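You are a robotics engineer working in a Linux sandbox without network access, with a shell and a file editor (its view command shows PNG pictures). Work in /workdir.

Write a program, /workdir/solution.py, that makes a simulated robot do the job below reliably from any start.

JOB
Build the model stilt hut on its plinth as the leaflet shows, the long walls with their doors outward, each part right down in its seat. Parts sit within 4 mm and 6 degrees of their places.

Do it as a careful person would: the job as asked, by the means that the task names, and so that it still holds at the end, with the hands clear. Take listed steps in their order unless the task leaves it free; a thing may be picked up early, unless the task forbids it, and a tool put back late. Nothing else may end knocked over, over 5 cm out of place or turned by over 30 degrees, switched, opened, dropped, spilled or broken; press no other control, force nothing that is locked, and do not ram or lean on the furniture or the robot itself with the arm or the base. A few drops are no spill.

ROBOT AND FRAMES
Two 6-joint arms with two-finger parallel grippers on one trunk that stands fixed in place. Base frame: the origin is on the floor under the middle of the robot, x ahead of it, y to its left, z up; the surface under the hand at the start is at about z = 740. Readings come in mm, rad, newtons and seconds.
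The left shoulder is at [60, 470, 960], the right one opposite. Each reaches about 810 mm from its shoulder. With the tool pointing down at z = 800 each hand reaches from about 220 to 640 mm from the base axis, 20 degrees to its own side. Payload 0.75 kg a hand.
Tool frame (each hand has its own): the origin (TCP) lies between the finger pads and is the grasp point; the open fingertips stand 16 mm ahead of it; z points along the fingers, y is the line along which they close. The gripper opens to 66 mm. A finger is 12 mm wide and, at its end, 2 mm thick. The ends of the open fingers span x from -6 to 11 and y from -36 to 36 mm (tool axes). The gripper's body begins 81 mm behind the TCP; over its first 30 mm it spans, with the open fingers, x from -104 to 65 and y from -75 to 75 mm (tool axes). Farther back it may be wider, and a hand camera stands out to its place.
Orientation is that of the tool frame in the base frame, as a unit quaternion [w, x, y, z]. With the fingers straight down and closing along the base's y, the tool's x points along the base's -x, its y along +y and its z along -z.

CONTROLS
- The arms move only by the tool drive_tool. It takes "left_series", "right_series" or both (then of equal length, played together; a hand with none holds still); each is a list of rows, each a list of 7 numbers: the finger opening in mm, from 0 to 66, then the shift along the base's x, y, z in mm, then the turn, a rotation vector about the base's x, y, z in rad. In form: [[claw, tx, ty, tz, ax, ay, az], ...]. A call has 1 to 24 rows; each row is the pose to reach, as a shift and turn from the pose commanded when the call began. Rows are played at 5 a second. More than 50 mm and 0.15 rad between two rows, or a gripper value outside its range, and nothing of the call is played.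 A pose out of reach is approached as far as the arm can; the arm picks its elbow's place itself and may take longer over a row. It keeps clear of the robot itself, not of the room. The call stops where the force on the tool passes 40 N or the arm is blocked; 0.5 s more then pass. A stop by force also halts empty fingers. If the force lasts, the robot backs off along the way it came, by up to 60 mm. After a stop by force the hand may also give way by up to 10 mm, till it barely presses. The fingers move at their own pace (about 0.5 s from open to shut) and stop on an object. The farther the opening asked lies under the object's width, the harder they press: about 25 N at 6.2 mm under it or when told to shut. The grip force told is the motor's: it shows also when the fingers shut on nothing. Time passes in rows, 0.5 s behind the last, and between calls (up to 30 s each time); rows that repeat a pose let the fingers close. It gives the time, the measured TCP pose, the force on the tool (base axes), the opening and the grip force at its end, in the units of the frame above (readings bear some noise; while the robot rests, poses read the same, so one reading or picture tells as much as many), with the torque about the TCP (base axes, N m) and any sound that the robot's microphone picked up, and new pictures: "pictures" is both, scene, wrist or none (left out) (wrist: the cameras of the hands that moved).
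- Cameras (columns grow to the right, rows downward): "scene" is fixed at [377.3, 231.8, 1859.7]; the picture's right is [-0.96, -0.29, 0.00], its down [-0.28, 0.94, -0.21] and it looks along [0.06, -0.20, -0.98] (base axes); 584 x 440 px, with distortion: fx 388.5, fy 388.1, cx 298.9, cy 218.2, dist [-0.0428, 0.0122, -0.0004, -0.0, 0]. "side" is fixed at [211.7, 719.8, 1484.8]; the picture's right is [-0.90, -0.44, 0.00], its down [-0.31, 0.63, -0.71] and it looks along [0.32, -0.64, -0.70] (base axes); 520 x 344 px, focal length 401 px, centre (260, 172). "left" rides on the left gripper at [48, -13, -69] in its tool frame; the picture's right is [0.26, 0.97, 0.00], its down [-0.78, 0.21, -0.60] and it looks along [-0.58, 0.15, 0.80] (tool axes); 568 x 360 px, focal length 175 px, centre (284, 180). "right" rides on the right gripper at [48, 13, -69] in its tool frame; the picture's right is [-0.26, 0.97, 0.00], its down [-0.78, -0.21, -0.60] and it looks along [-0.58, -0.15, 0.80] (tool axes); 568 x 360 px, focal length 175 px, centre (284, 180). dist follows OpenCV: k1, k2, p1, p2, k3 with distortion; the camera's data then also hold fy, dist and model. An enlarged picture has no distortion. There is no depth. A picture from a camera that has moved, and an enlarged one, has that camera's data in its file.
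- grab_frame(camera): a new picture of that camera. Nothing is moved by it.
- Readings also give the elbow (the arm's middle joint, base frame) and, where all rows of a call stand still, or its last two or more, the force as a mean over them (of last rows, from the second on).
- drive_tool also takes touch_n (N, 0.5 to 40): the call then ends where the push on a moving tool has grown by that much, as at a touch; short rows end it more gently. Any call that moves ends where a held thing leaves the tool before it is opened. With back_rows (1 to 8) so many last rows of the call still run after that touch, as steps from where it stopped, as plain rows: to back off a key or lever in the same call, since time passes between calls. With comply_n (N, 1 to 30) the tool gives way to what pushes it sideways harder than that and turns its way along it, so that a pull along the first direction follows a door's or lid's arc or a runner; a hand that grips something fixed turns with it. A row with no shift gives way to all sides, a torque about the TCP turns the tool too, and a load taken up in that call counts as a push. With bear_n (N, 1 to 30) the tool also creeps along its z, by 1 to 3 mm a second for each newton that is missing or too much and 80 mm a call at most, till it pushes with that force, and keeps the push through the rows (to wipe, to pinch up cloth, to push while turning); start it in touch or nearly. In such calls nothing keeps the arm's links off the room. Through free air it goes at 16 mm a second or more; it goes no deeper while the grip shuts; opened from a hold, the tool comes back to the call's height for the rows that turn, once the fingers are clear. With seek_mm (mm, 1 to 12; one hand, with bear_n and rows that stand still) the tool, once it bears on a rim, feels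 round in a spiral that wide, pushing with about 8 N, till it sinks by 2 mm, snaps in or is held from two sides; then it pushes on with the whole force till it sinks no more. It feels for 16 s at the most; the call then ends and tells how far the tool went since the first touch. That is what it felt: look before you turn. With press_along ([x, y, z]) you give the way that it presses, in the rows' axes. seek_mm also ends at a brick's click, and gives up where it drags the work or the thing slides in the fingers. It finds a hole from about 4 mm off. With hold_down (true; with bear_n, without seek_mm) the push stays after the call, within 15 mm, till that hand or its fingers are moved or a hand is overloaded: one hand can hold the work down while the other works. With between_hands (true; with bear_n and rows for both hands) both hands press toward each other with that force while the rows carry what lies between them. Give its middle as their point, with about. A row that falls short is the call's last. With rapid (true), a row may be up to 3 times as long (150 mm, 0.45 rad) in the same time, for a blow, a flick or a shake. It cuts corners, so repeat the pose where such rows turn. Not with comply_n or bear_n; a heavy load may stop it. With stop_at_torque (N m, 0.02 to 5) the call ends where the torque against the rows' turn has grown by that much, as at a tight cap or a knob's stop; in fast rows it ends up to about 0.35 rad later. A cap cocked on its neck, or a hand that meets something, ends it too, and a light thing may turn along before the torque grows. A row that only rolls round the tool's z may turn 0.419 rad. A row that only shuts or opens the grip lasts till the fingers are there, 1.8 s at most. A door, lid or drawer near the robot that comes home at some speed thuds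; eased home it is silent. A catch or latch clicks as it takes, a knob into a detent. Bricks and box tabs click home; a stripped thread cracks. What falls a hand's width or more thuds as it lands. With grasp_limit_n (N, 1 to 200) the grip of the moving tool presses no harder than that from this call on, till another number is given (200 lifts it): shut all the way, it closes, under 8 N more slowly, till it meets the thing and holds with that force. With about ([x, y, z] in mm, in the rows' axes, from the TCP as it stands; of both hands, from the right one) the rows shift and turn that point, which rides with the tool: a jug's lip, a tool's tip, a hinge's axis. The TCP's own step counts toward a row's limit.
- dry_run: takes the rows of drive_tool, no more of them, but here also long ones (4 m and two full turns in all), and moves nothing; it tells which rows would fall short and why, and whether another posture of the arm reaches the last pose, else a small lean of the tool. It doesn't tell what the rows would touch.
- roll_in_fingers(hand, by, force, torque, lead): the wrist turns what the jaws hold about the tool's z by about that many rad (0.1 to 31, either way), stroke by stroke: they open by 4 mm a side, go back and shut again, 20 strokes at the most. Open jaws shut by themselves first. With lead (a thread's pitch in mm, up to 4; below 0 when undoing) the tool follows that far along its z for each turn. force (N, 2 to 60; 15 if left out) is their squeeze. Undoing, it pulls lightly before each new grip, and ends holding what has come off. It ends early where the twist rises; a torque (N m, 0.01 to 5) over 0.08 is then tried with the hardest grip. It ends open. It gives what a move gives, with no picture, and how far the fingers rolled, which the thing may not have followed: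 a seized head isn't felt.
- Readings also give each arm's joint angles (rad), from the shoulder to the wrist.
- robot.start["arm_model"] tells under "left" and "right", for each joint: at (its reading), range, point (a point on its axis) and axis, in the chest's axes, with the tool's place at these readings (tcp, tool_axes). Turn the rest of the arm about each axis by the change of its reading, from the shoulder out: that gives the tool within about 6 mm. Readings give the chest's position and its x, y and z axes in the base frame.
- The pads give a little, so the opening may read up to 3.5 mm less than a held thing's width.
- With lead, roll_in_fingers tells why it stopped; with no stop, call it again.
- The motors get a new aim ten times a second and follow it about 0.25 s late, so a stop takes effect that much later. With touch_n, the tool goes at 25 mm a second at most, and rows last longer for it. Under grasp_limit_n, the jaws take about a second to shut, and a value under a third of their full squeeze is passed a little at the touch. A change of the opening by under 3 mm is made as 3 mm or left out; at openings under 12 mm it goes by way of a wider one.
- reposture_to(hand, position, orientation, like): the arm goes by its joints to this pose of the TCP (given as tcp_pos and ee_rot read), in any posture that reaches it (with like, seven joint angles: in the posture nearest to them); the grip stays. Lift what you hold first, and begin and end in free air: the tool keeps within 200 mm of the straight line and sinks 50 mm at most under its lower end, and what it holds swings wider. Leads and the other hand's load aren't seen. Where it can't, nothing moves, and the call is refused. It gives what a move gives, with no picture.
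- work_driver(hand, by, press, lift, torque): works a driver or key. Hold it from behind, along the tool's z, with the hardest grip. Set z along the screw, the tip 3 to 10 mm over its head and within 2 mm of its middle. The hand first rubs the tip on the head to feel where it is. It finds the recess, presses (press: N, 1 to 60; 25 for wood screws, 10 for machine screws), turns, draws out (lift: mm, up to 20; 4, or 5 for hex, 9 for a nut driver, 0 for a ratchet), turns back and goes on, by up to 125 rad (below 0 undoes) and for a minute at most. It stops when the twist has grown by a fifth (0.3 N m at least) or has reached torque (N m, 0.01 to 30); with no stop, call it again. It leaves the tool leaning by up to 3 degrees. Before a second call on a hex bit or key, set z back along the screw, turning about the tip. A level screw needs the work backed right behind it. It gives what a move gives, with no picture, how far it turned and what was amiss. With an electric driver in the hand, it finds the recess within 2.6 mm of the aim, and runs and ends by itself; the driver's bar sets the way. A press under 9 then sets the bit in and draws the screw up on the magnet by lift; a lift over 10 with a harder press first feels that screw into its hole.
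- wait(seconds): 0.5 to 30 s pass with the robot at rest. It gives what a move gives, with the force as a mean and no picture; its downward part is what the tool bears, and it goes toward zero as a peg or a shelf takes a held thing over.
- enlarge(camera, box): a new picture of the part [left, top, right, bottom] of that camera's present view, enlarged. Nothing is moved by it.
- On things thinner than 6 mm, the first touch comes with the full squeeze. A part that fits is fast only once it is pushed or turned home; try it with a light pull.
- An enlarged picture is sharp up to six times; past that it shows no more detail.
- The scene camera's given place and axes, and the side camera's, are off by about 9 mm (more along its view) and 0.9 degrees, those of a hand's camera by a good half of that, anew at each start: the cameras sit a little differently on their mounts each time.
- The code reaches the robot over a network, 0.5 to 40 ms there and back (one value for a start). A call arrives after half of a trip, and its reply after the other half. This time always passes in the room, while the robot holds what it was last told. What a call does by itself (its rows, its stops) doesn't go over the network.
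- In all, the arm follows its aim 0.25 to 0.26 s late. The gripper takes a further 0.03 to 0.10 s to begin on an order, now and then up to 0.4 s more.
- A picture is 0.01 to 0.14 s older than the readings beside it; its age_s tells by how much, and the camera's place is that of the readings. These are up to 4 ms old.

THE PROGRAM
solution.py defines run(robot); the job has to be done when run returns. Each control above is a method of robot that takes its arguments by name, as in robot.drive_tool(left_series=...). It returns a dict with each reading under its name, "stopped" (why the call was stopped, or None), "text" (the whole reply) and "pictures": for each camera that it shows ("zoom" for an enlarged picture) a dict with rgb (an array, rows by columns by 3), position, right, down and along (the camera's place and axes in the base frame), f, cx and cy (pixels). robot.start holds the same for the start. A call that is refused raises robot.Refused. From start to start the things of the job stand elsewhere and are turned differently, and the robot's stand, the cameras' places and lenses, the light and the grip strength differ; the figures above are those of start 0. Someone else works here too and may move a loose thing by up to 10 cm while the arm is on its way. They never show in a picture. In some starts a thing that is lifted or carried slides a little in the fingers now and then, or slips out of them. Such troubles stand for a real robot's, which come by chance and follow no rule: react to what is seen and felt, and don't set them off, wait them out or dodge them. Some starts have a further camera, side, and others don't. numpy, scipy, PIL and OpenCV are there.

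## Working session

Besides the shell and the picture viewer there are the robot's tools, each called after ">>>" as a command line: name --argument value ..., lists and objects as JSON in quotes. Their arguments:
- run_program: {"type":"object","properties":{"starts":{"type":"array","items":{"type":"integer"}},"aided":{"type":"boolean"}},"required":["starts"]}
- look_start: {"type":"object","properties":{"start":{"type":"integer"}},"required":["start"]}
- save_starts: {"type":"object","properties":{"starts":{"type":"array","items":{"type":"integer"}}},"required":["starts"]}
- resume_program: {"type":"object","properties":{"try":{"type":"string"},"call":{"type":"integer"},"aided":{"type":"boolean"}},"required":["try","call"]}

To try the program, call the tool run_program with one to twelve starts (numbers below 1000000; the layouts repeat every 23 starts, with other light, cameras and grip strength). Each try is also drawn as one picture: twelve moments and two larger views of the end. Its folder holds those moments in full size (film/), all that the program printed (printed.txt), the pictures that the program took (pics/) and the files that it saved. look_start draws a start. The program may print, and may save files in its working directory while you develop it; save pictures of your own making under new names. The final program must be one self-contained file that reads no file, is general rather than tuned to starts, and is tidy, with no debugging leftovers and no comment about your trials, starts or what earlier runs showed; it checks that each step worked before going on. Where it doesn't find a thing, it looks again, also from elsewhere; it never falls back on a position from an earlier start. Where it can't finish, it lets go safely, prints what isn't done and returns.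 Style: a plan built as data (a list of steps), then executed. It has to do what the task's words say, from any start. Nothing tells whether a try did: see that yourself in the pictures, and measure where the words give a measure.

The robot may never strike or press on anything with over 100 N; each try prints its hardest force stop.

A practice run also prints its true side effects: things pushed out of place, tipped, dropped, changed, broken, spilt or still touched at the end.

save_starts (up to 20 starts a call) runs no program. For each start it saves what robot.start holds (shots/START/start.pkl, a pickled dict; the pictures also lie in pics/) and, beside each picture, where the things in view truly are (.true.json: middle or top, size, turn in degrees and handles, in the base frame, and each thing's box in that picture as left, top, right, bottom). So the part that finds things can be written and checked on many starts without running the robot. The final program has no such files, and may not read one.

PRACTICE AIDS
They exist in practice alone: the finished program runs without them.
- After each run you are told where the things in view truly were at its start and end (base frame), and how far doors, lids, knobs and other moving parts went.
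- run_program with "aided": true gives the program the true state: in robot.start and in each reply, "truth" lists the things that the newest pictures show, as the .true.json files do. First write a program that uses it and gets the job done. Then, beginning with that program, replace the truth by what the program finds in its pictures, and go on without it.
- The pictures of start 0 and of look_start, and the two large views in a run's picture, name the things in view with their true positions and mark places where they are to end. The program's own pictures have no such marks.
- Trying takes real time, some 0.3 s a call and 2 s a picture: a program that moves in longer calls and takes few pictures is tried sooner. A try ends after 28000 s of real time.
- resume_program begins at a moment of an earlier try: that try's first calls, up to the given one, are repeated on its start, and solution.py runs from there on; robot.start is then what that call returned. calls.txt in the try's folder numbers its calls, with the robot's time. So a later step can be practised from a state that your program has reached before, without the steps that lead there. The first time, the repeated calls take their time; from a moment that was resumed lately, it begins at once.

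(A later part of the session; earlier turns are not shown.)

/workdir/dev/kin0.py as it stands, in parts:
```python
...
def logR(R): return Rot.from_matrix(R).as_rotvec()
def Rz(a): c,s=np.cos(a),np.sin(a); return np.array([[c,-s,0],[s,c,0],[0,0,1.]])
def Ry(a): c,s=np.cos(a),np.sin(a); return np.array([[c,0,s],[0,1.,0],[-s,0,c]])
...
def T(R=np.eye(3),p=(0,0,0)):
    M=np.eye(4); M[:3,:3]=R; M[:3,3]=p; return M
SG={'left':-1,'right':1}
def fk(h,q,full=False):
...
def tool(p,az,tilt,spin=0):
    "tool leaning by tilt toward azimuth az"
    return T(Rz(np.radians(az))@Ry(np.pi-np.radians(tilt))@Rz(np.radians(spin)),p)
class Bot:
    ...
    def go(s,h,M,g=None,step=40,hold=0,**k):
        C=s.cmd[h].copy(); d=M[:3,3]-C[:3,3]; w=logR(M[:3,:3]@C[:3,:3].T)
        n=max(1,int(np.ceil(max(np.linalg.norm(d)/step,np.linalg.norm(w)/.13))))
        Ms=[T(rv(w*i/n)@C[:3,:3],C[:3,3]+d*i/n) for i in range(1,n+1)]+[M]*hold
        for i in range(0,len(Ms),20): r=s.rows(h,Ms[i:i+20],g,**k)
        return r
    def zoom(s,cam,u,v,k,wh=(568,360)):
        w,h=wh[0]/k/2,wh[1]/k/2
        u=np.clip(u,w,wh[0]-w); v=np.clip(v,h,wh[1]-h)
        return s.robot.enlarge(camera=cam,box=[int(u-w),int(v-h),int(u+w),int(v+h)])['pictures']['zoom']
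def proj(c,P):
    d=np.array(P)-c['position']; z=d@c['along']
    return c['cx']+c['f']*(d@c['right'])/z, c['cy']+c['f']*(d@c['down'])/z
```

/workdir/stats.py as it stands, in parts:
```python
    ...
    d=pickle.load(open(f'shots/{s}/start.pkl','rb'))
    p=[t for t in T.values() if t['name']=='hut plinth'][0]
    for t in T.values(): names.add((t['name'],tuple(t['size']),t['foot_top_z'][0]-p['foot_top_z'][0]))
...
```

View /workdir/v/a.png

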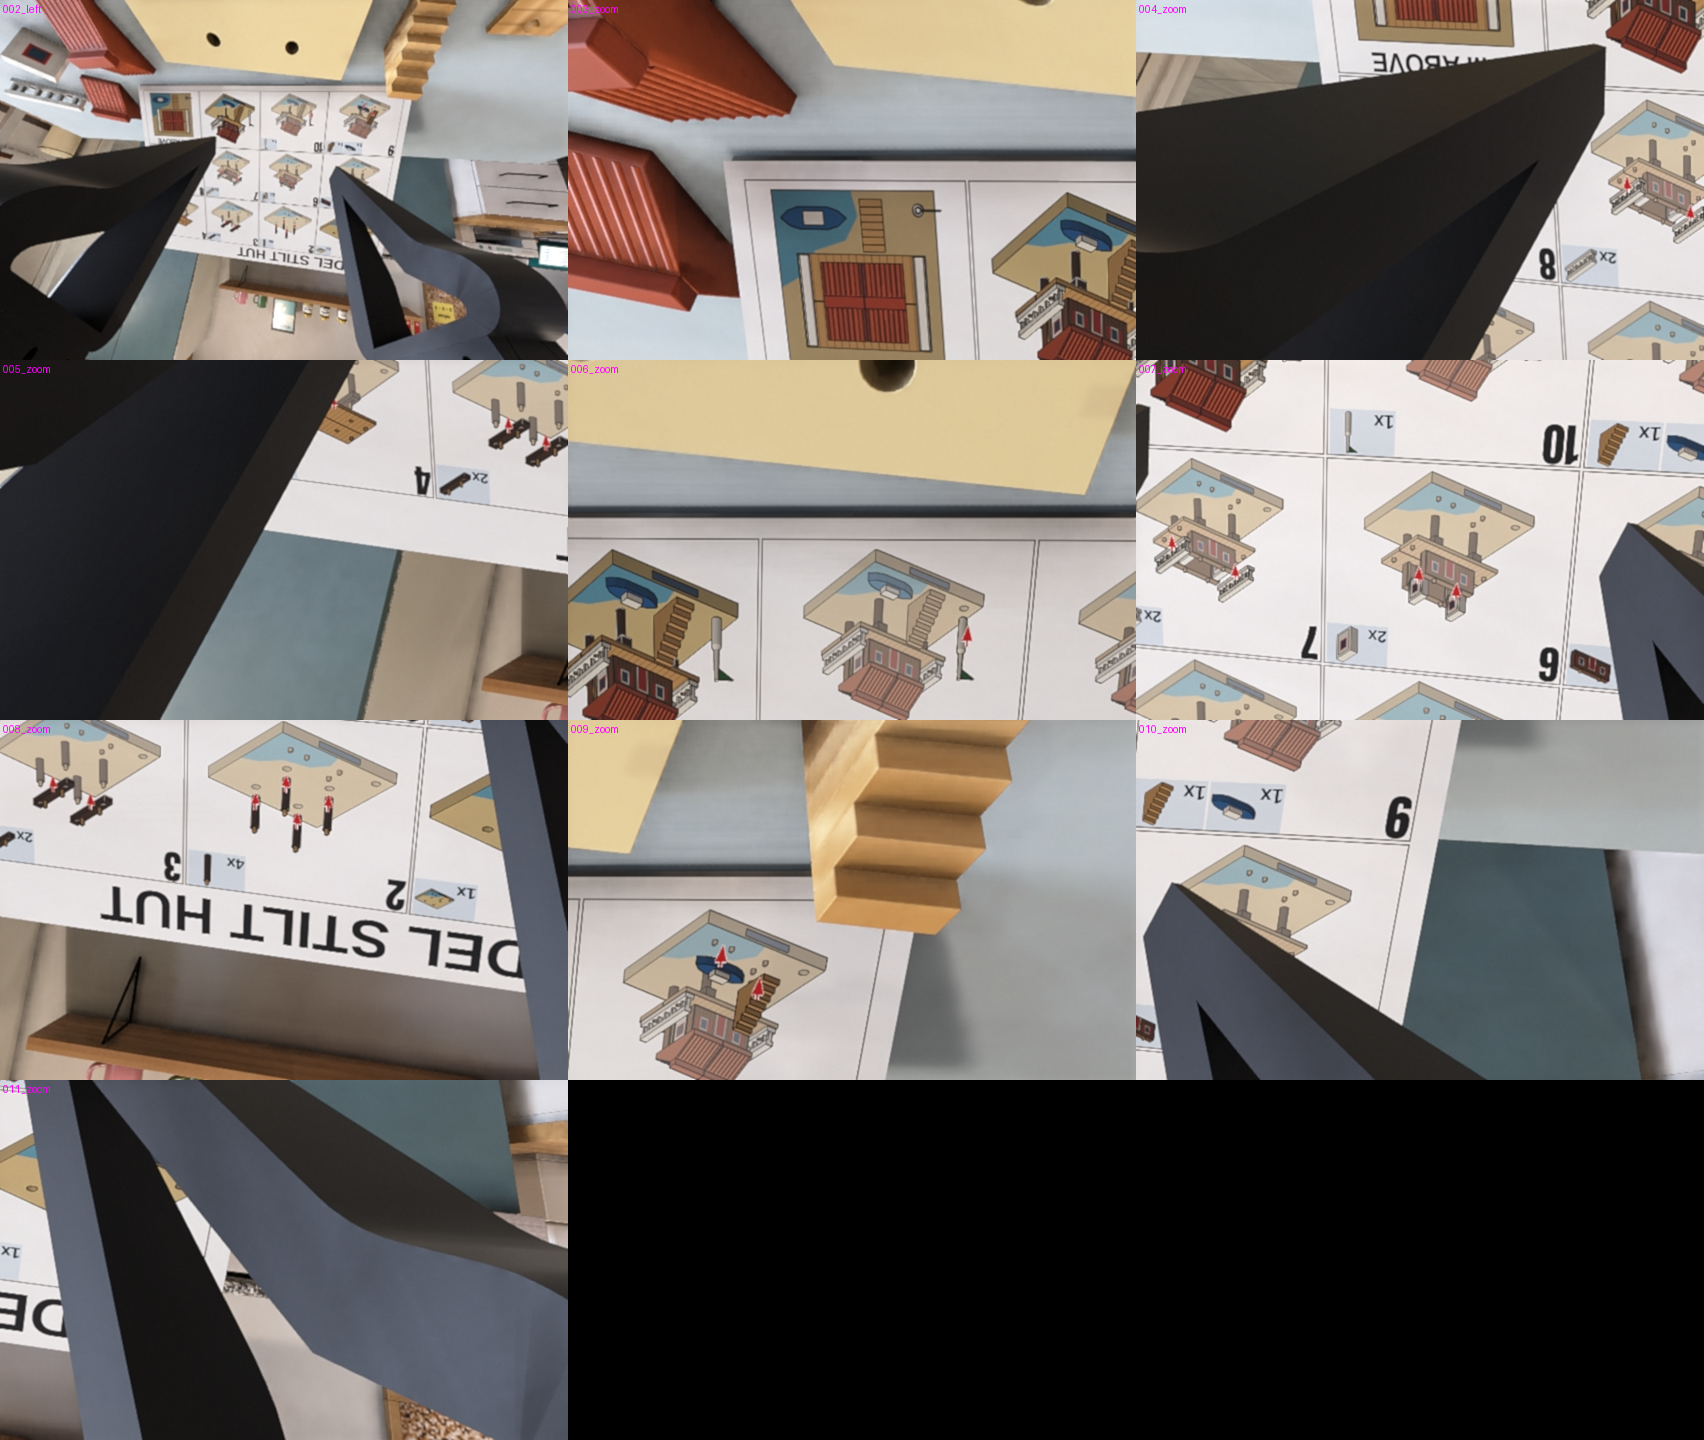

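```bash
cd /workdir; cat > dev/m1_math.py <<'E'
import itertools
import math

import cv2
import numpy as np
from scipy.spatial.transform import Rotation

# ---------------------------------------------------------------- poses

UP = np.array([0.0, 0.0, 1.0])
DEG = math.pi / 180


def rot(vector):
    return cv2.Rodrigues(np.asarray(vector, float))[0]


def rot_y(angle):
    c, s = math.cos(angle), math.sin(angle)
    return np.array([[c, 0, s], [0, 1.0, 0], [-s, 0, c]])


def rot_z(angle):
    c, s = math.cos(angle), math.sin(angle)
    return np.array([[c, -s, 0], [s, c, 0], [0, 0, 1.0]])


def rot_vector(matrix):
    return Rotation.from_matrix(matrix).as_rotvec()


def pose(position=(0, 0, 0), rotation=np.eye(3)):
    m = np.eye(4)
    m[:3, :3], m[:3, 3] = rotation, position
    return m


def upright(x, y, z, yaw=0.0):
    return pose((x, y, z), rot_z(yaw))


def inverse(m):
    return pose(-m[:3, :3].T @ m[:3, 3], m[:3, :3].T)


def apply(m, points):
    return np.asarray(points, float) @ m[:3, :3].T + m[:3, 3]


def shifted(m, shift):
    return pose(m[:3, 3] + shift, m[:3, :3])


def nudge(twist):
    return pose(twist[:3], rot(twist[3:]))


def twist_between(a, b):
    """The twist, in a's own axes, that takes pose a to pose b."""
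    d = inverse(a) @ b
    return np.r_[d[:3, 3], rot_vector(d[:3, :3])]


def gap_between(a, b):
    """The shift and turn, in base axes, that take pose a to pose b."""
    return np.r_[b[:3, 3] - a[:3, 3], rot_vector(b[:3, :3] @ a[:3, :3].T)]


def blend(a, b, share):
    gap = gap_between(a, b) * share
    return pose(a[:3, 3] + gap[:3], rot(gap[3:]) @ a[:3, :3])


def yaw_of(m):
    return math.atan2(m[1, 0] - m[0, 1], m[0, 0] + m[1, 1])


def lean_of(m):
    return math.acos(min(1.0, max(-1.0, m[2, 2])))


def wrap(angle):
    return (angle + math.pi) % (2 * math.pi) - math.pi


def norm(v):
    return float(np.linalg.norm(v))


def unit(v):
    return v / (np.linalg.norm(v, axis=-1, keepdims=True) + 1e-12)


def spread(shift, turn, rise=None, lean=None):
    """Covariance of a pose: sideways mm, degrees about z, mm along z, degrees of lean."""
    rise = shift if rise is None else rise
    lean = turn if lean is None else lean
    return np.diag(np.square([shift, shift, rise, lean * DEG, lean * DEG, turn * DEG]))


class Frame:
    """A pose that rides on another."""

    def __init__(self, local, parent=None):
        self.local, self.parent = local, parent

    @property
    def world(self):
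        return self.local if self.parent is None else self.parent.world @ self.local

    def rides_on(self, other):
        return self is other or (self.parent is not None and self.parent.rides_on(other))

    def attach(self, parent):
        world = self.world
        self.parent = parent
        self.local = world if parent is None else inverse(parent.world) @ world
E
cat > dev/m2_solid.py <<'E'
from m1_math import *
# ---------------------------------------------------------------- shapes

COLOURS = dict(
    table=(165, 172, 176), sand=(205, 180, 120), water=(110, 165, 180), peg=(195, 140, 85),
    dark=(68, 50, 42), deck=(200, 150, 92), rack=(175, 122, 78), wall=(112, 74, 58),
    rib=(150, 105, 62), white=(215, 205, 195), red=(160, 65, 50), blue=(60, 105, 150),
    green=(55, 120, 65), pane=(62, 72, 88), frame=(150, 45, 45), hole=(40, 28, 18), black=(30, 29, 30))
MATERIALS = list(COLOURS)
UNKNOWN = -1


class Solid:
    """A convex body skinned over rings of corners; of a round one only the outline shows."""

    def __init__(self, rings, material, round_=False, paint=False, drawn=True):
        rings = np.asarray(rings, float)
        k, n = rings.shape[:2]
        self.corners = rings.reshape(-1, 3)
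        self.material, self.paint, self.round = MATERIALS.index(material), paint, round_
        self.middle = self.corners.mean(0)
        self.radius = np.linalg.norm(self.corners - self.middle, axis=1).max()
        after = np.roll(rings, -1, axis=1)
        sides = np.cross(after[1:] - rings[:-1], rings[1:] - after[:-1]).reshape(-1, 3)
        caps = [np.cross(rings[i], after[i]).sum(0) for i in (0, -1)]
        anchors = np.vstack([(rings[1:] + rings[:-1] + after[1:] + after[:-1]).reshape(-1, 3) / 4,
                             rings[0].mean(0), rings[-1].mean(0)])
        normals = unit(np.vstack([sides, caps]))
        self.normals = normals * np.sign(((anchors - self.middle) * normals).sum(1))[:, None]
        self.offsets = (self.normals * anchors).sum(1)
        bottom, top, edges = (k - 1) * n, (k - 1) * n + 1, []
        for i, j in itertools.product(range(k), range(n)):
            below = bottom if i == 0 else (i - 1) * n + j
            above = top if i == k - 1 else i * n + j
            if not paint:
                edges.append((rings[i, j], after[i, j], below, above, round_ and 0 < i < k - 1))
                if i < k - 1:
                    edges.append((rings[i, j], rings[i + 1, j], i * n + (j - 1) % n, above, round_))
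            elif i == k - 1:
                edges.append((rings[i, j], after[i, j], top, top, False))
        self.edges = [(a, b, self.normals[f], self.normals[g], soft) for a, b, f, g, soft in edges if drawn]


def ring(outline, z):
    return [(x, y, z) for x, y in outline]


def rectangle(x0, x1, y0, y1):
    return [(x0, y0), (x1, y0), (x1, y1), (x0, y1)]


def circle(x, y, diameter, sides=20):
    angles = np.arange(sides) * 2 * math.pi / sides
    radius = diameter / (1 + math.cos(math.pi / sides))
    return np.c_[x + radius * np.cos(angles), y + radius * np.sin(angles)]


def box(x0, x1, y0, y1, z0, z1, material, **kind):
    outline = rectangle(x0, x1, y0, y1)
    return Solid([ring(outline, z0), ring(outline, z1)], material, **kind)


def turned(x, y, profile, material):
    return Solid([ring(circle(x, y, d), z) for z, d in profile], material, round_=True)


def patch(outline, z, material):
    return Solid([ring(outline, z - 0.02), ring(outline, z + 0.03)], material, paint=True)


def panel(axis, at, a0, a1, z0, z1, material, layer=1):
    """A painted rectangle on the upright face that lies at this x (axis 0) or y (axis 1)."""
    rings = [[(d, a, z) if axis == 0 else (a, d, z) for a, z in rectangle(a0, a1, z0, z1)]
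             for d in (at, at + math.copysign(0.03 * layer, at))]
    return Solid(rings, material, paint=True)


class Shape:
    """Solids together, with their edges cut into short pieces."""

    def __init__(self, solids):
        self.solids = solids
        corners = np.vstack([s.corners for s in solids])
        self.low, self.high = corners.min(0), corners.max(0)
        self.middle = (self.low + self.high) / 2
        self.radius = norm(self.high - self.low) / 2
        self.corners = corners
        edges = [(i, *e) for i, s in enumerate(solids) for e in s.edges]
        self.drawn = bool(edges)
        if edges:
            owner, self.first, self.last, left, right, soft = (np.array(c) for c in zip(*edges))
            cuts = np.ceil(np.linalg.norm(self.last - self.first, axis=1) / 8 + 1e-6).astype(int)
            self.edge = np.repeat(np.arange(len(edges)), cuts)
            self.share = np.concatenate([np.arange(c) / c for c in cuts])
            self.step = ((self.last - self.first) / cuts[:, None])[self.edge]
            self.start = self.first[self.edge] + self.share[:, None] * (self.last - self.first)[self.edge]
            self.owner, self.left, self.right, self.soft = (a[self.edge] for a in (owner, left, right, soft))


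class Body(Frame):
    def __init__(self, name, shape, local, parent=None):
        super().__init__(local, parent)
        self.name, self.shape = name, shape
E
cat > dev/m4_vision.py <<'E'
from m2_solid import *
# ---------------------------------------------------------------- fitting shapes to pictures

DARK_LEVEL = 20.0
PALETTE = np.array(list(COLOURS.values()), float)


class Shot:
    """A picture without distortion and the frame of the camera that took it."""

    def __init__(self, picture, frame):
        self.frame, self.rgb = frame, picture["rgb"]
        self.f, self.centre = picture["f"], np.array([picture["cx"], picture["cy"]]) - 0.5
        self.size = np.array(self.rgb.shape[1::-1])
        self.tone = np.log(self.rgb.astype(np.float32) + DARK_LEVEL)
        self.slopes = {}

    def pixels(self, points):
        """Pixels of points given in the camera's own axes."""
        return self.centre + self.f * points[..., :2] / np.maximum(points[..., 2:], 1e-3)

    def project(self, points):
        return self.pixels(apply(inverse(self.frame.world), points))

    def rays(self, pixels):
        return np.c_[(pixels - self.centre) / self.f, np.ones(len(pixels))]

    def on_level(self, pixels, z):
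        camera = self.frame.world
        rays = self.rays(np.atleast_2d(pixels)) @ camera[:3, :3].T
        return camera[:3, 3] + rays * ((z - camera[2, 3]) / rays[:, 2])[:, None]

    def holds(self, pixels, margin=0.0):
        return ((pixels >= margin) & (pixels <= self.size - 1 - margin)).all(-1)

    def slope(self, blur):
        """The change of tone along the columns and along the rows."""
        if blur not in self.slopes:
            soft = cv2.GaussianBlur(self.tone, (0, 0), blur)
            gain = (1.2 + 2.0 * blur) / 8
            self.slopes[blur] = [cv2.Sobel(soft, -1, dx, 1 - dx, scale=gain) for dx in (1, 0)]
        return self.slopes[blur]


def look_up(image, pixels):
    grid = pixels.astype(np.float32)
    return cv2.remap(image, grid[..., 0], grid[..., 1], cv2.INTER_LINEAR, borderMode=cv2.BORDER_CONSTANT)


class Hits:
    """What the rays through some pixels meet first."""

    def __init__(self, shot, bodies, pixels):
        count, camera = len(pixels), shot.frame.world
        rays = shot.rays(pixels)
        heading = unit(rays)
        self.depth, self.normal = np.full(count, np.inf), np.zeros((count, 3))
        self.body, self.solid, self.material = (np.full(count, UNKNOWN) for _ in range(3))
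        self.round, self.drawn = np.zeros(count, bool), np.ones(count, bool)
        for b, body in enumerate(bodies):
            world = body.world
            eye = inverse(world) @ camera
            near = self.toward(heading @ eye[:3, :3].T, eye[:3, 3], body.shape)
            if not len(near):
                continue
            local = rays[near] @ eye[:3, :3].T
            local_heading = unit(local)
            for s, solid in enumerate(body.shape.solids):
                some = self.toward(local_heading, eye[:3, 3], solid)
                if not len(some):
                    continue
                rate = local[some] @ solid.normals.T
                at = (solid.offsets - solid.normals @ eye[:3, 3]) / np.where(abs(rate) < 1e-12, 1e-12, rate)
                entries = np.where(rate < 0, at, -np.inf)
                face, entry = entries.argmax(1), entries.max(1)
                hit = (entry > 0) & (entry < np.where(rate >= 0, at, np.inf).min(1)) & (entry < self.depth[near[some]])
                rows = near[some[hit]]
                self.depth[rows], self.body[rows], self.solid[rows] = entry[hit], b, s
                self.material[rows], self.round[rows], self.drawn[rows] = solid.material, solid.round, bool(solid.edges)
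                self.normal[rows] = solid.normals[face[hit]] @ world[:3, :3].T
        light = 0.68 + 0.32 * self.normal[:, 2]
        self.tone = np.log(PALETTE[self.material] * light[:, None] + DARK_LEVEL)

    @staticmethod
    def toward(heading, eye, thing):
        way = thing.middle - eye
        clear = way @ way - thing.radius ** 2
        return np.flatnonzero(heading @ way > math.sqrt(clear)) if clear > 0 else np.arange(len(heading))


class Outline:
    """Points on the visible edges of some bodies, with the change of tone expected across each."""

    def __init__(self, shot, bodies, others=(), spacing=4.0):
        self.shot, self.bodies = shot, list(bodies)
        camera = shot.frame.world
        columns = [self.sample(b, body, camera, spacing) for b, body in enumerate(self.bodies) if body.shape.drawn]
        body, solid, piece, along, local, seen, across = (np.concatenate(c) for c in zip(*columns))
        pixel, count = shot.pixels(seen), len(body)
        hits = Hits(shot, self.bodies + [o for o in others if o not in self.bodies],
                    np.vstack([pixel - 1.5 * across, pixel + 1.5 * across]))
        a, b = slice(0, count), slice(count, None)
        slack = 0.6 + 8 * seen[:, 2] / shot.f
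        own = [(hits.body[i] == body) & (hits.solid[i] == solid) for i in (a, b)]
        hidden = [~mine & (hits.depth[i] < seen[:, 2] - slack) for mine, i in zip(own, (a, b))]
        alike = hits.material[a] == hits.material[b]
        flush = ((hits.normal[a] * hits.normal[b]).sum(1) > 0.9) & alike
        keep = (own[0] | own[1]) & ~hidden[0] & ~hidden[1] & ~flush & hits.drawn[a] & hits.drawn[b]
        known = (hits.material[a] != UNKNOWN) & (hits.material[b] != UNKNOWN)
        change = hits.tone[b] - hits.tone[a]
        colour = np.log(PALETTE[hits.material[b]] / PALETTE[hits.material[a]])
        contrast = np.maximum(3 * np.linalg.norm(colour - colour.mean(1, keepdims=True), axis=1),
                              np.minimum(np.linalg.norm(change, axis=1), np.linalg.norm(colour, axis=1)))
        signed = known & ~alike & (contrast > 0.7)
        self.body, self.piece, self.along, self.local = body[keep], piece[keep], along[keep], local[keep]
        self.seen, self.pixel, self.across = seen[keep], pixel[keep], across[keep]
        self.change, self.signed = change[keep], signed[keep]
        self.weight = np.where(signed, 1.0, np.where(alike, 0.4, 0.6))[keep]

    def sample(self, index, body, camera, spacing):
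        shape, shot = body.shape, self.shot
        view = inverse(camera) @ body.world
        way = inverse(view)[:3, 3] - shape.start
        left, right = (way * shape.left).sum(1) > 0, (way * shape.right).sum(1) > 0
        pieces = np.flatnonzero(np.where(shape.soft, left != right, left | right))
        first, last = apply(view, shape.start[pieces]), apply(view, shape.start[pieces] + shape.step[pieces])
        p, q = shot.pixels(first), shot.pixels(last)
        inside = (first[:, 2] > 8) & (last[:, 2] > 8) & (shot.holds(p) | shot.holds(q))
        pieces, run = pieces[inside], (q - p)[inside]
        length = np.linalg.norm(run, axis=1)
        ends = np.cumsum(length)
        marks = np.arange(spacing / 2, ends[-1] if len(ends) else 0, spacing)
        which = np.searchsorted(ends, marks)
        along = 1 - (ends[which] - marks) / length[which]
        piece = pieces[which]
        local = shape.start[piece] + along[:, None] * shape.step[piece]
        seen = apply(view, local)
        across = unit(run[which])[:, ::-1] * (1, -1)
        keep = shot.holds(shot.pixels(seen), 3)
        return [c[keep] for c in (np.full(len(piece), index), shape.owner[piece], piece, along, local, seen, across)]

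    def motion(self, free):
        """How each point moves in the picture with the twists of the free frames: points x 2 x twists."""
        camera, count = self.shot.frame.world, len(self.body)
        x, y, z = self.seen.T
        lens = self.shot.f / z[:, None, None] * np.stack([np.c_[np.ones(count), np.zeros(count), -x / z],
                                                          np.c_[np.zeros(count), np.ones(count), -y / z]], 1)
        out = np.zeros((count, 2, 6 * len(free)))
        for i, frame in enumerate(free):
            sign = np.array([int(b.rides_on(frame)) - int(self.shot.frame.rides_on(frame)) for b in self.bodies])
            rows = np.flatnonzero(sign[self.body])
            if len(rows):
                view = inverse(frame.world) @ camera
                shift = sign[self.body[rows], None, None] * lens[rows] @ view[:3, :3].T
                out[rows, :, 6 * i:6 * i + 3] = shift
                out[rows, :, 6 * i + 3:6 * i + 6] = np.cross(apply(view, self.seen[rows])[:, None], shift)
        return out

    def response(self, pixels, blur, rows=slice(None)):
        """How much the picture at these pixels (points x tries x 2) looks like each point's edge."""
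        by_column, by_row = self.shot.slope(blur)
        across = self.across[rows, None].astype(np.float32)
        step = look_up(by_column, pixels), look_up(by_row, pixels)
        change = step[0] * across[..., :1] + step[1] * across[..., 1:]
        askew = step[0] * across[..., 1:] - step[1] * across[..., :1]
        size2 = np.einsum("ijk,ijk->ij", change, change) + 1e-9
        size = np.sqrt(size2) * (size2 / (size2 + np.einsum("ijk,ijk->ij", askew, askew))) ** 2
        stress = lambda c: c - 0.6 * c.mean(-1, keepdims=True)
        stressed = stress(change)
        match = np.einsum("ijk,ik->ij", stressed, unit(stress(self.change[rows])).astype(np.float32))
        match /= np.sqrt(np.einsum("ijk,ijk->ij", stressed, stressed)) + 1e-9
        return size * np.where(self.signed[rows, None], np.clip(0.35 + 0.75 * match, 0, 1) ** 2, 1.0)

    def find_edges(self, reach):
        """Notes the likeliest edges across each point, within reach pixels."""
        offsets = np.arange(-reach - 1, reach + 2, dtype=float)
        self.offset, self.strength = np.zeros((len(self.body), 3)), np.zeros((len(self.body), 3))
        if not len(self.body):
            return
        r = self.response(self.pixel[:, None] + offsets[:, None] * self.across[:, None], 0.9)
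        before, at, after = r[:, :-2], r[:, 1:-1], r[:, 2:]
        peaks = np.where((at > before) & (at >= after), at, 0)
        best = np.argsort(-peaks, axis=1)[:, :3]
        before, at, after, peaks = (np.take_along_axis(v, best, 1) for v in (before, at, after, peaks))
        self.offset = offsets[1:-1][best] + np.clip(0.5 * (after - before) / (2 * at - before - after + 1e-9), -0.5, 0.5)
        self.strength = saturate(peaks) * np.sqrt(peaks / (peaks[:, :1] + 1e-9))


def saturate(response):
    return response ** 2 / (response ** 2 + 0.1 ** 2)


class Fit:
    """Moves the free frames (frame: covariance of its present pose) till the bodies' edges lie on the pictures'."""

    NOISE = 2.5

    def __init__(self, views, free, others=(), spacing=4.0):
        self.views, self.others, self.spacing = views, list(others), spacing
        self.free = list(free)
        self.origin = [f.local.copy() for f in self.free]
        self.prior = np.zeros((6 * len(free),) * 2)
        for i, frame in enumerate(self.free):
            self.prior[6 * i:6 * i + 6, 6 * i:6 * i + 6] = np.linalg.inv(free[frame])
        self.information, self.outlines = self.prior, []

    def moved(self):
        return np.concatenate([twist_between(o, f.local) for o, f in zip(self.origin, self.free)] + [[]])

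    def move(self, twists):
        for frame, twist in zip(self.free, twists.reshape(-1, 6)):
            frame.local = frame.local @ nudge(twist)

    def trace(self, spacing):
        outlines = [Outline(shot, bodies, self.others, spacing) for shot, bodies in self.views]
        return [o for o in outlines if len(o.body)]

    def search(self, blurs=(6.0, 3.0), tries=700, points=260):
        """Tries many poses drawn from the prior, drawing nearer to the best ones."""
        random = np.random.default_rng(0)
        outlines = self.trace(2 * self.spacing)
        total = sum(len(o.body) for o in outlines)
        if total < 10:
            return self
        rows = [np.flatnonzero(random.random(len(o.body)) < points * o.weight / (0.7 * total)) for o in outlines]
        sets = [(o, r, o.motion(self.free)[r]) for o, r in zip(outlines, rows) if len(r)]
        root, moved = np.linalg.cholesky(np.linalg.inv(self.prior)), self.moved()
        mean, cover = np.linalg.solve(root, moved), np.eye(len(root))
        for blur in np.repeat(blurs, 3):
            draws = random.multivariate_normal(mean, cover, tries, method="cholesky")
            draws[0] = mean
            twists = draws @ root.T - moved
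            score = -0.002 * points * np.square(draws).sum(1)
            for o, r, motion in sets:
                pixels = o.pixel[r, None] + (motion @ twists.T).transpose(0, 2, 1)
                response = o.response(pixels, float(blur), r)
                score += o.weight[r] @ (response / (response + 0.25))
            best = draws[np.argsort(-score)[:tries // 20]]
            mean, cover = best[:tries // 100].mean(0), 0.85 * np.cov(best.T) + 0.15 * cover
        self.move(root @ mean - moved)
        return self

    def settle(self, reaches=(10, 4)):
        """Pulls the edges onto the nearest like edges of the pictures, ever more choosily."""
        for reach in reaches:
            self.outlines = self.trace(self.spacing)
            if not self.outlines:
                break
            for o in self.outlines:
                o.find_edges(reach)
            slope = np.vstack([np.einsum("ij,ijk->ik", o.across, o.motion(self.free)) for o in self.outlines])
            offset, strength, weight = (np.concatenate([getattr(o, a) for o in self.outlines])
                                        for a in ("offset", "strength", "weight"))
            moved, twists = self.moved(), np.zeros(slope.shape[1])
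            for width in np.geomspace(max(reach / 2, 1.0), max(reach / 8, 0.9), 9):
                error = offset - (slope @ twists)[:, None]
                belief = strength * np.exp(-0.5 * (error / width) ** 2)
                belief *= (weight / (belief.sum(1) + 0.15) / self.NOISE ** 2)[:, None]
                self.information = self.prior + slope.T @ (slope * belief.sum(1)[:, None])
                twists = np.linalg.solve(self.information, slope.T @ (belief * offset).sum(1) - self.prior @ moved)
            self.move(twists)
            error = offset - (slope @ twists)[:, None]
            found = np.minimum(1, 1.25 * (strength * np.exp(-0.5 * (error / 1.3) ** 2)).max(1))
            for o, part in zip(self.outlines, np.split(found, np.cumsum([len(o.body) for o in self.outlines]))):
                o.found = part
        return self

    def support(self, *bodies):
        """The share of these bodies' edges that the pictures show, and the number of points behind it."""
        found = total = 0.0
        for o in self.outlines:
            weight = o.weight ** 2 * np.array([b in bodies for b in o.bodies])[o.body]
            found, total = found + weight @ o.found, total + weight.sum()
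        return found / (total + 1e-9), total

    def covariance(self, frame):
        i = 6 * self.free.index(frame)
        return np.linalg.inv(self.information)[i:i + 6, i:i + 6]
E
cat > dev/dbg.py <<'E'
import json,glob,pickle
from m4_vision import *
from PIL import Image
def load(f):
    d=json.load(open(f[:-4]+'.json')); d={k:(np.array(v) if isinstance(v,list) else v) for k,v in d.items()}
    d['rgb']=np.array(Image.open(f).convert('RGB')); return d
def campose(p):
    R=np.array([p['right'],p['down'],p['along']]).T
    return pose(p['position'],Rotation.from_matrix(R).as_matrix())
def overlay(o,k=1,crop=False):
    im=cv2.resize(o.shot.rgb,None,fx=k,fy=k,interpolation=cv2.INTER_CUBIC).copy()
    fo=getattr(o,'found',np.ones(len(o.body)))
    for p,f,s in zip(o.pixel,fo,o.signed):
        c=((0,255,0) if s else (0,255,255)) if f>.5 else ((255,0,0) if s else (255,0,255))
        q=(p+.5)*k-.5
        cv2.circle(im,(int(round(q[0]*8)),int(round(q[1]*8))),8 if k>1 else 3,c,-1,shift=3)
    if crop:
        lo=np.maximum((o.pixel.min(0)-15)*k,0).astype(int); hi=((o.pixel.max(0)+15)*k).astype(int)
        im=im[lo[1]:hi[1],lo[0]:hi[0]]
    return im
def sheet(ims,out,width=1750):
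    x=y=h=0; pos=[]
    for im in ims:
        if x+im.shape[1]>width and x: x=0;y+=h;h=0
        pos.append((x,y)); x+=im.shape[1]+2; h=max(h,im.shape[0]+2)
    W=np.zeros((y+h,max(p[0]+i.shape[1] for p,i in zip(pos,ims)),3),np.uint8)
    for (x,y),im in zip(pos,ims): W[y:y+im.shape[0],x:x+im.shape[1]]=im
    Image.fromarray(W).save(out)
E
cat > dev/geo.py <<'E'
from m2_solid import *
D=dict(pl_h=22,pl_y=102,hx=42,hy0=-14.5,hy1=70.5,hd=15.5,bx0=39,bx1=71,by=-72,sx=-22,sy0=-44,sy1=-74,fx=-88,fy=-80,ph=9,pd=8,pc=2,pt=5.5,
 w0y=12.5,w1x=83,w1y=0,w2x=57,w2y=-32.6,w3x=12,w3y=-46.5,w4x=-8,w4y=-76,w5x=-2,
 st_h=66,st_d=14,st_t=77,st_pd=8,be_h=12,be_t=29,be_hy=42.5,be_py=28.5,be_hd=9.5,be_w=9,be_l=56.5,de_h=7,de_t=15,de_hx=42,de_hd=9.5,de_px=78,de_l=88,de_w=28,
 wa_l=54,wa_w=7,wa_h=49,wa_t=57,wa_px=28,wa_r0=32,wa_r1=34.5,wa_r2=50,wa_r3=52.5,wa_rw=11,wa_rh=46,wa_dw=7,wa_dh=36,wa_d0=2,wa_x0=18,wa_x1=36,wa_z0=16,wa_z1=38,
 en_w=7,en_l=21,en_h=49,en_a=9,en_z0=18,en_z1=38,ro_w=28,ro_l=47,ro_e=12,ro_h=34,ro_ry=7,ro_rx=27,ro_t=45,
 ra_w=8,ra_l=55,ra_b=8,ra_tw=6,ra_t0=25,ra_t=32,ra_hy=28.5,ra_hd=9.5,ra_p=2.5,ra_p1=17,ra_p2=38,ra_p3=51,
 sa_w=15,sa_l=33,sa_h=70,sa_h0=10,sa_r=9.4,bo_l=40,bo_w=13,bo_h=14,bo_cl=11,bo_cw=7,bo_t=22,bo_l0=34,bo_w0=10,bo_a=.5,bo_b=.8,bo_c=.8,bo_d=.42,
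 fl_d=14,fl_h=62,fl_d2=7,fl_t=110,fl_l=32,fl_z0=88,fl_z1=108,rk_l=115,rk_w=22,rk_h=20,rk_hd=16.5)
def shapes(d):
    g=type('G',(),d); S={}
    def peg(x,y,z0,z1,dia=None):
        dia=dia or g.pd
        return turned(x,y,[(z0,dia),(z1-g.pc,dia),(z1,g.pt)],'peg')
    hole=lambda x,y,z,dia: Solid([ring(circle(x,y,dia),z),ring(circle(x,y,dia),z+.05)],'hole',paint=True)
    H=g.pl_h; Y=g.pl_y
    w=[(110,g.w0y),(g.w1x,g.w1y),(g.w2x,g.w2y),(g.w3x,g.w3y),(g.w4x,g.w4y),(g.w5x,-Y)]
    S['plinth']=[box(-110,110,-Y,Y,0,H,'sand'),patch([(110,-Y)]+w[:3],H,'water'),patch([(110,-Y)]+w[2:],H,'water')]+[hole(x,y,H,g.hd) for x,y in [(g.hx,g.hy0),(g.hx,g.hy1),(-g.hx,g.hy0),(-g.hx,g.hy1),(g.fx,g.fy)]]+[peg(x,y,H,H+g.ph) for x,y in [(g.bx0,g.by),(g.bx1,g.by),(g.sx,g.sy0),(g.sx,g.sy1)]]
    S['stilt']=[turned(0,0,[(0,g.st_d),(g.st_h,g.st_d)],'dark'),peg(0,0,g.st_h,g.st_t,g.st_pd)]
    S['beam']=[box(-g.be_w,g.be_w,-g.be_l,g.be_l,0,g.be_h,'dark')]+[f for s in(-1,1) for f in (hole(0,s*g.be_hy,g.be_h,g.be_hd),peg(0,s*g.be_py,g.be_h,g.be_t))]
    S['deck']=[box(-g.de_l,g.de_l,-g.de_w,g.de_w,0,g.de_h,'deck')]+[f for s in(-1,1) for f in (hole(s*g.de_hx,0,g.de_h,g.de_hd),peg(s*g.de_px,0,g.de_h,g.de_t))]
    S['wall']=[box(-g.wa_l,g.wa_l,-g.wa_w,g.wa_w,0,g.wa_h,'wall'),panel(1,-g.wa_w,-g.wa_dw,g.wa_dw,g.wa_d0,g.wa_dh,'frame')]+[f for s in(-1,1) for f in (peg(s*g.wa_px,0,g.wa_h,g.wa_t),box(s*g.wa_r0,s*g.wa_r1,g.wa_w,g.wa_rw,0,g.wa_rh,'rib'),box(s*g.wa_r2,s*g.wa_r3,g.wa_w,g.wa_rw,0,g.wa_rh,'rib'),panel(1,-g.wa_w,s*g.wa_x0,s*g.wa_x1,g.wa_z0,g.wa_z1,'frame'))]
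    S['end']=[box(-g.en_w,g.en_w,-g.en_l,g.en_l,0,g.en_h,'white')]+[panel(0,s*g.en_w,-g.en_a,g.en_a,g.en_z0,g.en_z1,'frame') for s in(-1,1)]
    pr=[(-g.ro_l,0),(g.ro_l,0),(g.ro_l,g.ro_e),(g.ro_ry,g.ro_h),(-g.ro_ry,g.ro_h),(-g.ro_l,g.ro_e)]
    S['roof']=[Solid([[(x,y,z) for y,z in pr] for x in(-g.ro_w,g.ro_w)],'red'),box(-g.ro_rx,g.ro_rx,-g.ro_ry,g.ro_ry,g.ro_h,g.ro_t,'red')]
    S['railing']=[box(-g.ra_w,g.ra_w,-g.ra_l,g.ra_l,0,g.ra_b,'white'),box(-g.ra_tw,g.ra_tw,-g.ra_l,g.ra_l,g.ra_t0,g.ra_t,'white')]+[hole(0,s*g.ra_hy,g.ra_b,g.ra_hd) for s in(-1,1)]+[box(-g.ra_p,g.ra_p,y-g.ra_p,y+g.ra_p,g.ra_b,g.ra_t0,'white') for y in (0,g.ra_p1,-g.ra_p1,g.ra_p2,-g.ra_p2,g.ra_p3,-g.ra_p3)]
    zs=[0]+list(np.linspace(g.sa_h0,g.sa_h,7))
    S['stairs']=[box(-g.sa_w,g.sa_w,-g.sa_l+i*g.sa_r,g.sa_l,zs[i],zs[i+1],'deck') for i in range(7)]
    def hull(l,w,z):
        q=[(1,0),(g.bo_c,g.bo_d),(g.bo_a,g.bo_b),(0,1),(-g.bo_a,g.bo_b),(-g.bo_c,g.bo_d)]
        return [(l*a,w*b,z) for a,b in q]+[(-l*a,-w*b,z) for a,b in q]
    S['boat']=[Solid([hull(g.bo_l0,g.bo_w0,0),hull(g.bo_l,g.bo_w,g.bo_h)],'blue',round_=True),box(-g.bo_cl,g.bo_cl,-g.bo_cw,g.bo_cw,g.bo_h,g.bo_t,'white')]
    S['flag']=[turned(0,0,[(0,g.fl_d),(g.fl_h,g.fl_d)],'white'),turned(0,0,[(g.fl_h,g.fl_d2),(g.fl_t,g.fl_d2)],'white'),Solid([[(-3,y,g.fl_z0),(-3,y,g.fl_z1),(-g.fl_l,y,(g.fl_z0+g.fl_z1)/2)] for y in(-1,1)],'green')]
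    S['rack']=[box(-g.rk_l,g.rk_l,-g.rk_w,g.rk_w,0,g.rk_h,'rack')]+[hole(46*i,0,g.rk_h,g.rk_hd) for i in range(-2,3)]
    return {k:Shape(v) for k,v in S.items()}
NAMES={'hut plinth':'plinth','dark stilt':'stilt','dark beam':'beam','deck board':'deck','long wall':'wall','white end wall':'end','roof half':'roof','white railing':'railing'}
E
cat > dev/t1.py <<'E'
from dbg import *
import geo,time
S=geo.shapes(geo.D)
tr=json.load(open('shots/0/pics/000_scene.true.json'))['things']
B=[]
for t in tr:
    k=geo.NAMES[t['name']]; M=upright(*t['centre'][:2],t['foot_top_z'][0],t['yaw']*DEG)
    if k=='wall': M=M@pose((0,-2,0))
    B.append(Body(k,S[k],M))
B.append(Body('rack',S['rack'],upright(374.8,223,740,-91*DEG)))
table=Body('table',Shape([box(280,850,-650,600,720,740,'table',drawn=True)]),np.eye(4))
P=[load(f) for f in sorted(glob.glob('runs/004_start0/pics/*zoom.png'))]
cams=[Frame(campose(P[0])),Frame(campose(P[20]))]
shots=[Shot(p,cams[i//20]) for i,p in enumerate(P)]
for c,ids in ((0,(0,5,7,9,11,12)),(1,(20,21,28,29,31,32))):
    t=time.time()
    f=Fit([(shots[i],B) for i in ids],{cams[c]:spread(7,.6)},[table]).search((12.,6.,3.)); t1=time.time()
    f.settle((12,6,4))
    print(f.moved().round(4),[round(f.support(b)[0],2) for b in B],t1-t,time.time()-t1)
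    sheet([overlay(o) for o in f.outlines],f'v/{"ab"[c]}.png')
# extra parts
for nm,i,px,z in (('stairs',16,[(44+172-0,229),(182+168,291)],770),('boat',18,[(383,183),(501,66)],752),('flag',5,[(474,236),(420,220)],790),('railing',18,[(154,208),(334,306)],772)):
    print(nm,shots[i].on_level(np.array(px,float),z).round(1))
pickle.dump([c.local for c in cams],open('v/cams.pkl','wb'))
E
PYTHONPATH=dev python3 dev/t1.py
```

```text
Traceback (most recent call last):
  File "/workdir/dev/t1.py", line 1, in <module>
    from dbg import *
  File "/workdir/dev/dbg.py", line 2, in <module>
    from m4_vision import *
  File "/workdir/dev/m4_vision.py", line 1, in <module>
    from m2_solid import *
  File "/workdir/dev/m2_solid.py", line 1, in <module>
    from m1_math import *
  File "/workdir/dev/m1_math.py", line 4, in <module>
    import cv2
ModuleNotFoundError: No module named 'cv2'
```

```bash
cd /workdir; echo $PYTHONPATH; python3 dev/t1.py
```

```text
[ 2.5965e+00  5.3370e-01 -4.3990e+00  2.0200e-02 -5.0000e-04  5.4000e-03] [np.float64(0.64), np.float64(0.84), np.float64(0.82), np.float64(0.92), np.float64(0.92), np.float64(0.68), np.float64(0.9), np.float64(0.74), np.float64(0.85), np.float64(0.77), np.float64(0.76), np.float64(0.98), np.float64(0.0), np.float64(0.84), np.float64(0.9), np.float64(0.8), np.float64(0.89)] 0.4366302490234375 0.19644761085510254
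[ 9.1300e-02  4.2205e+00  1.2643e+00  2.6000e-03 -3.1000e-03  4.3000e-03] [np.float64(0.54), np.float64(0.0), np.float64(0.0), np.float64(0.0), np.float64(0.0), np.float64(0.54), np.float64(0.75), np.float64(0.48), np.float64(0.83), np.float64(0.58), np.float64(0.68), np.float64(0.22), np.float64(0.0), np.float64(0.78), np.float64(0.84), np.float64(0.53), np.float64(0.0)] 0.3305323123931885 0.18478751182556152
stairs [[628.9 156.8 770. ]
 [559.1 166.8 770. ]]
boat [[ 486.7 -464.9  752. ]
 [ 444.  -551.2  752. ]]
flag [[300.9 244.1 790. ]
 [326.1 244.2 790. ]]
railing [[ 596.  -404.7  772. ]
 [ 490.2 -376.5  772. ]]
```

View /workdir/v/a.png

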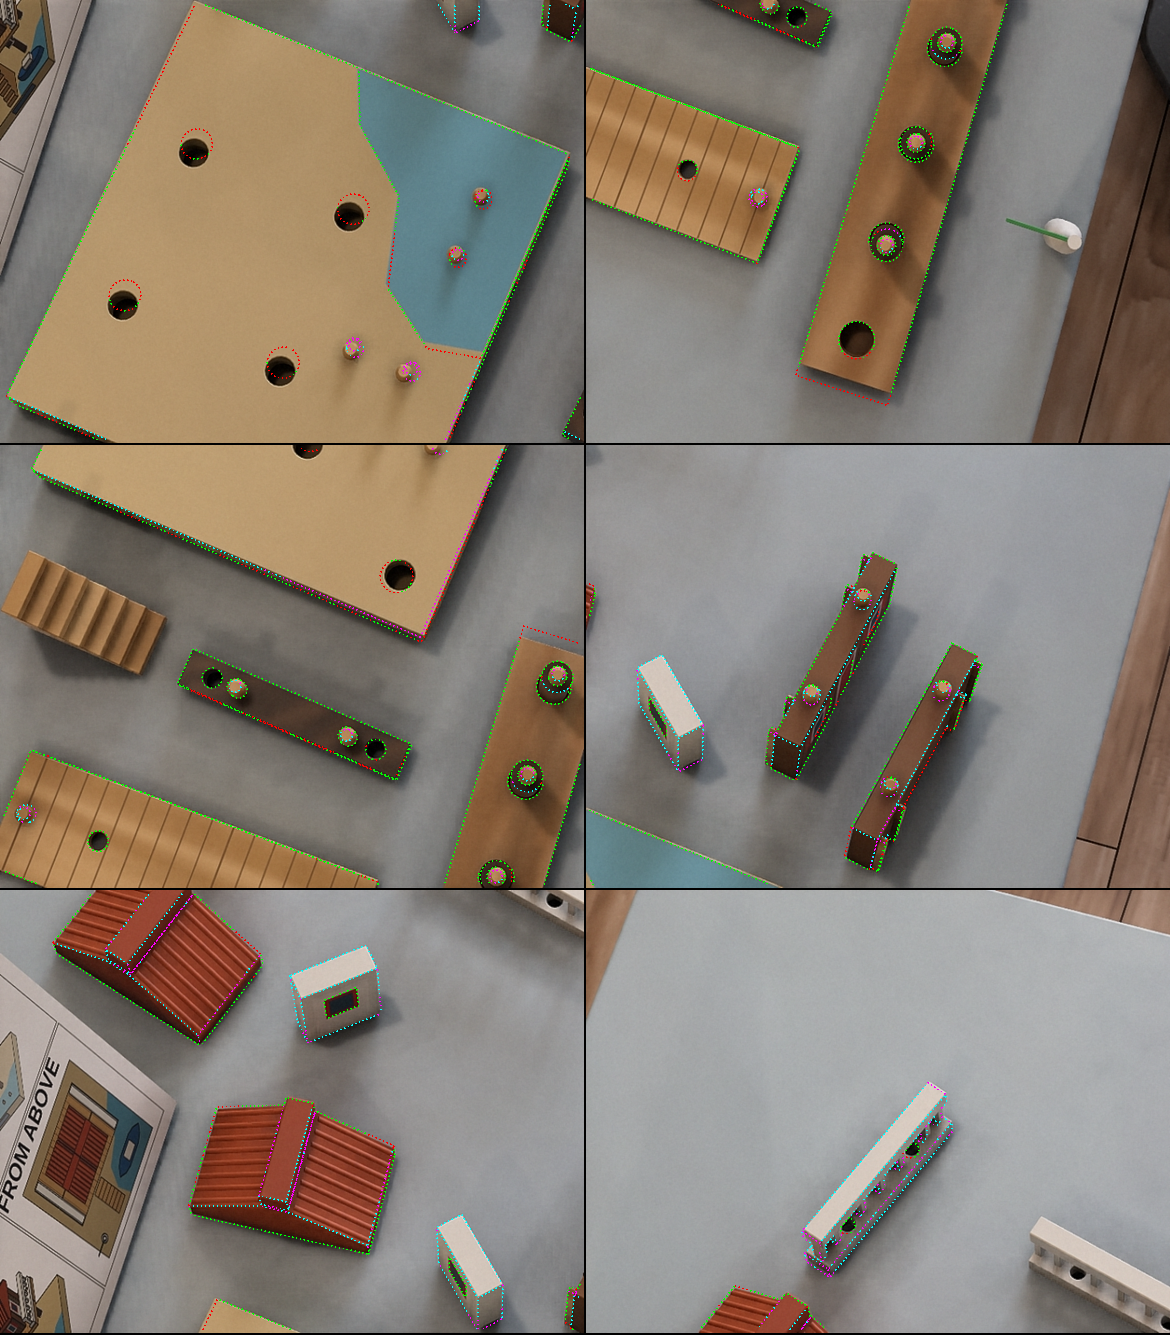

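```bash
cd /workdir; cat >> dev/kin0.py <<'E'
L1=np.hypot(60,300);A0=np.arctan2(60,300)
def ik(h,M):
    s=SG[h]; d=M[:3,3]-199.8*M[:3,2]-[60,-470.*s,960]
    r=np.hypot(d[0],d[1]); c=(d@d-L1**2-9e4)/(600*L1)
    if abs(c)>.985: return None
    b=np.arccos(c); q0=np.arctan2(d[1],d[0]); q1=np.arctan2(r,d[2])-np.arctan2(300*np.sin(b),L1+300*c)-A0; q2=b+A0
    W=(Rz(q0)@Ry(q1+q2)).T@M[:3,:3]
    return np.array([s*q0,q1,q2,s*np.arctan2(W[1,2],W[0,2]),np.arccos(W[2,2]),s*np.arctan2(W[2,1],-W[2,0])])
def goj(b,h,M,g=None,**k):
    qa=ik(h,b.cmd[h]); qb=ik(h,M); n=2
    while True:
        Ms=[fk(h,qa+(qb-qa)*i/n) for i in range(n+1)]
        if max(max(np.linalg.norm(a[:3,3]-c[:3,3])/45,np.linalg.norm(logR(a[:3,:3]@c[:3,:3].T))/.13) for a,c in zip(Ms,Ms[1:]))<1: break
        n+=1
    Ms=Ms[1:]+[M]
    for i in range(0,len(Ms),16): r=b.rows(h,Ms[i:i+16],g,**(k if i+16>=len(Ms) else {}))
    return r
E
cat > solution.py <<'E'
import sys; sys.path.insert(0,'/workdir/dev')
from kin0 import *
def run(robot):
    b=Bot(robot); out=[]
    def keep(h,r,pics,name): out.append(dict(h=h,name=name,r={k:v for k,v in r.items() if k!='pictures'},cmd=b.cmd[h].copy(),pics=pics))
    b.go('right',tool([250,-470,1050],0,0))
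    tg={'left':[('plinth',[528,5,762]),('rack',[375,220,790]),('beam',[488,177,750]),('deck',[517,262,745]),('stairs',[594,162,770]),('flag',[301,244,800])],
        'right':[('plinth',[528,5,762]),('wall',[400,-193,770]),('end',[498,-164,765]),('roof',[602,-194,760]),('railing',[543,-390,755]),('boat',[465,-508,750])]}
    for h in tg:
        for name,P in tg[h]:
            P=np.array(P,float); o=np.array([60,-470*SG[h],960]); az=np.degrees(np.arctan2(*(P-o)[1::-1]))
            for tilt,spin,daz in ((10,0,0),(10,80,0),(10,-80,0),(30,160,0),(0,-150,0)):
                M=tool([0,0,0],az+daz,tilt,spin)
                view=M[:3,:3]@np.array([-.38,-.12*SG[h],.92]); cam=M[:3,:3]@[48,13*SG[h],-69]
                low=890 if (h=='left' and name!='deck') else 850
                dist=(low+cam[2]-P[2])/-view[2]
                M[:3,3]=P-dist*view-cam
                q=ik(h,M)
                if q is None or abs(q[5])>3 or q[4]>2.15 or M[0,3]>600: continue
                goj(b,h,T(b.cmd[h][:3,:3],b.cmd[h][:3,3]+[0,0,30])) if ik(h,T(b.cmd[h][:3,:3],b.cmd[h][:3,3]+[0,0,30])) is not None else None
                r=goj(b,h,M,pictures='wrist'); c=r['pictures'][h]
                u,v=proj(c,P)
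                keep(h,r,[c,b.zoom(h,u,v,1.7),b.zoom(h,u,v,3.2)],name)
        M=tool([430,-500*SG[h],900],0,0); goj(b,h,M)
        for g in (66,40,20,0):
            r=b.rows(h,[M,M,M],g,pictures='wrist'); c=r['pictures'][h]
            keep(h,r,[c,b.zoom(h,284,200,2),b.zoom(h,284,170,4)],'finger')
        b.rows(h,[M],66)
        goj(b,h,tool([250,-470*SG[h],1050],0,0))
    # fingers seen by the side camera
    for spin,g in ((0,66),(90,66),(45,66),(-45,0),(90,0),(150,30)):
        r=goj(b,'left',tool([350,400,1000],0,0,spin),g); r=b.rows('left',[b.cmd['left']]*2)
        u,v=proj(robot.start['pictures']['side'],[350,400,1050])
        keep('left',r,[b.zoom('side',u,v,1.8,(520,344))],'outside')
    pickle.dump(out,open('views.pkl','wb')); print(len(out),[o['name'] for o in out])
E
```

```text
(no output)
```

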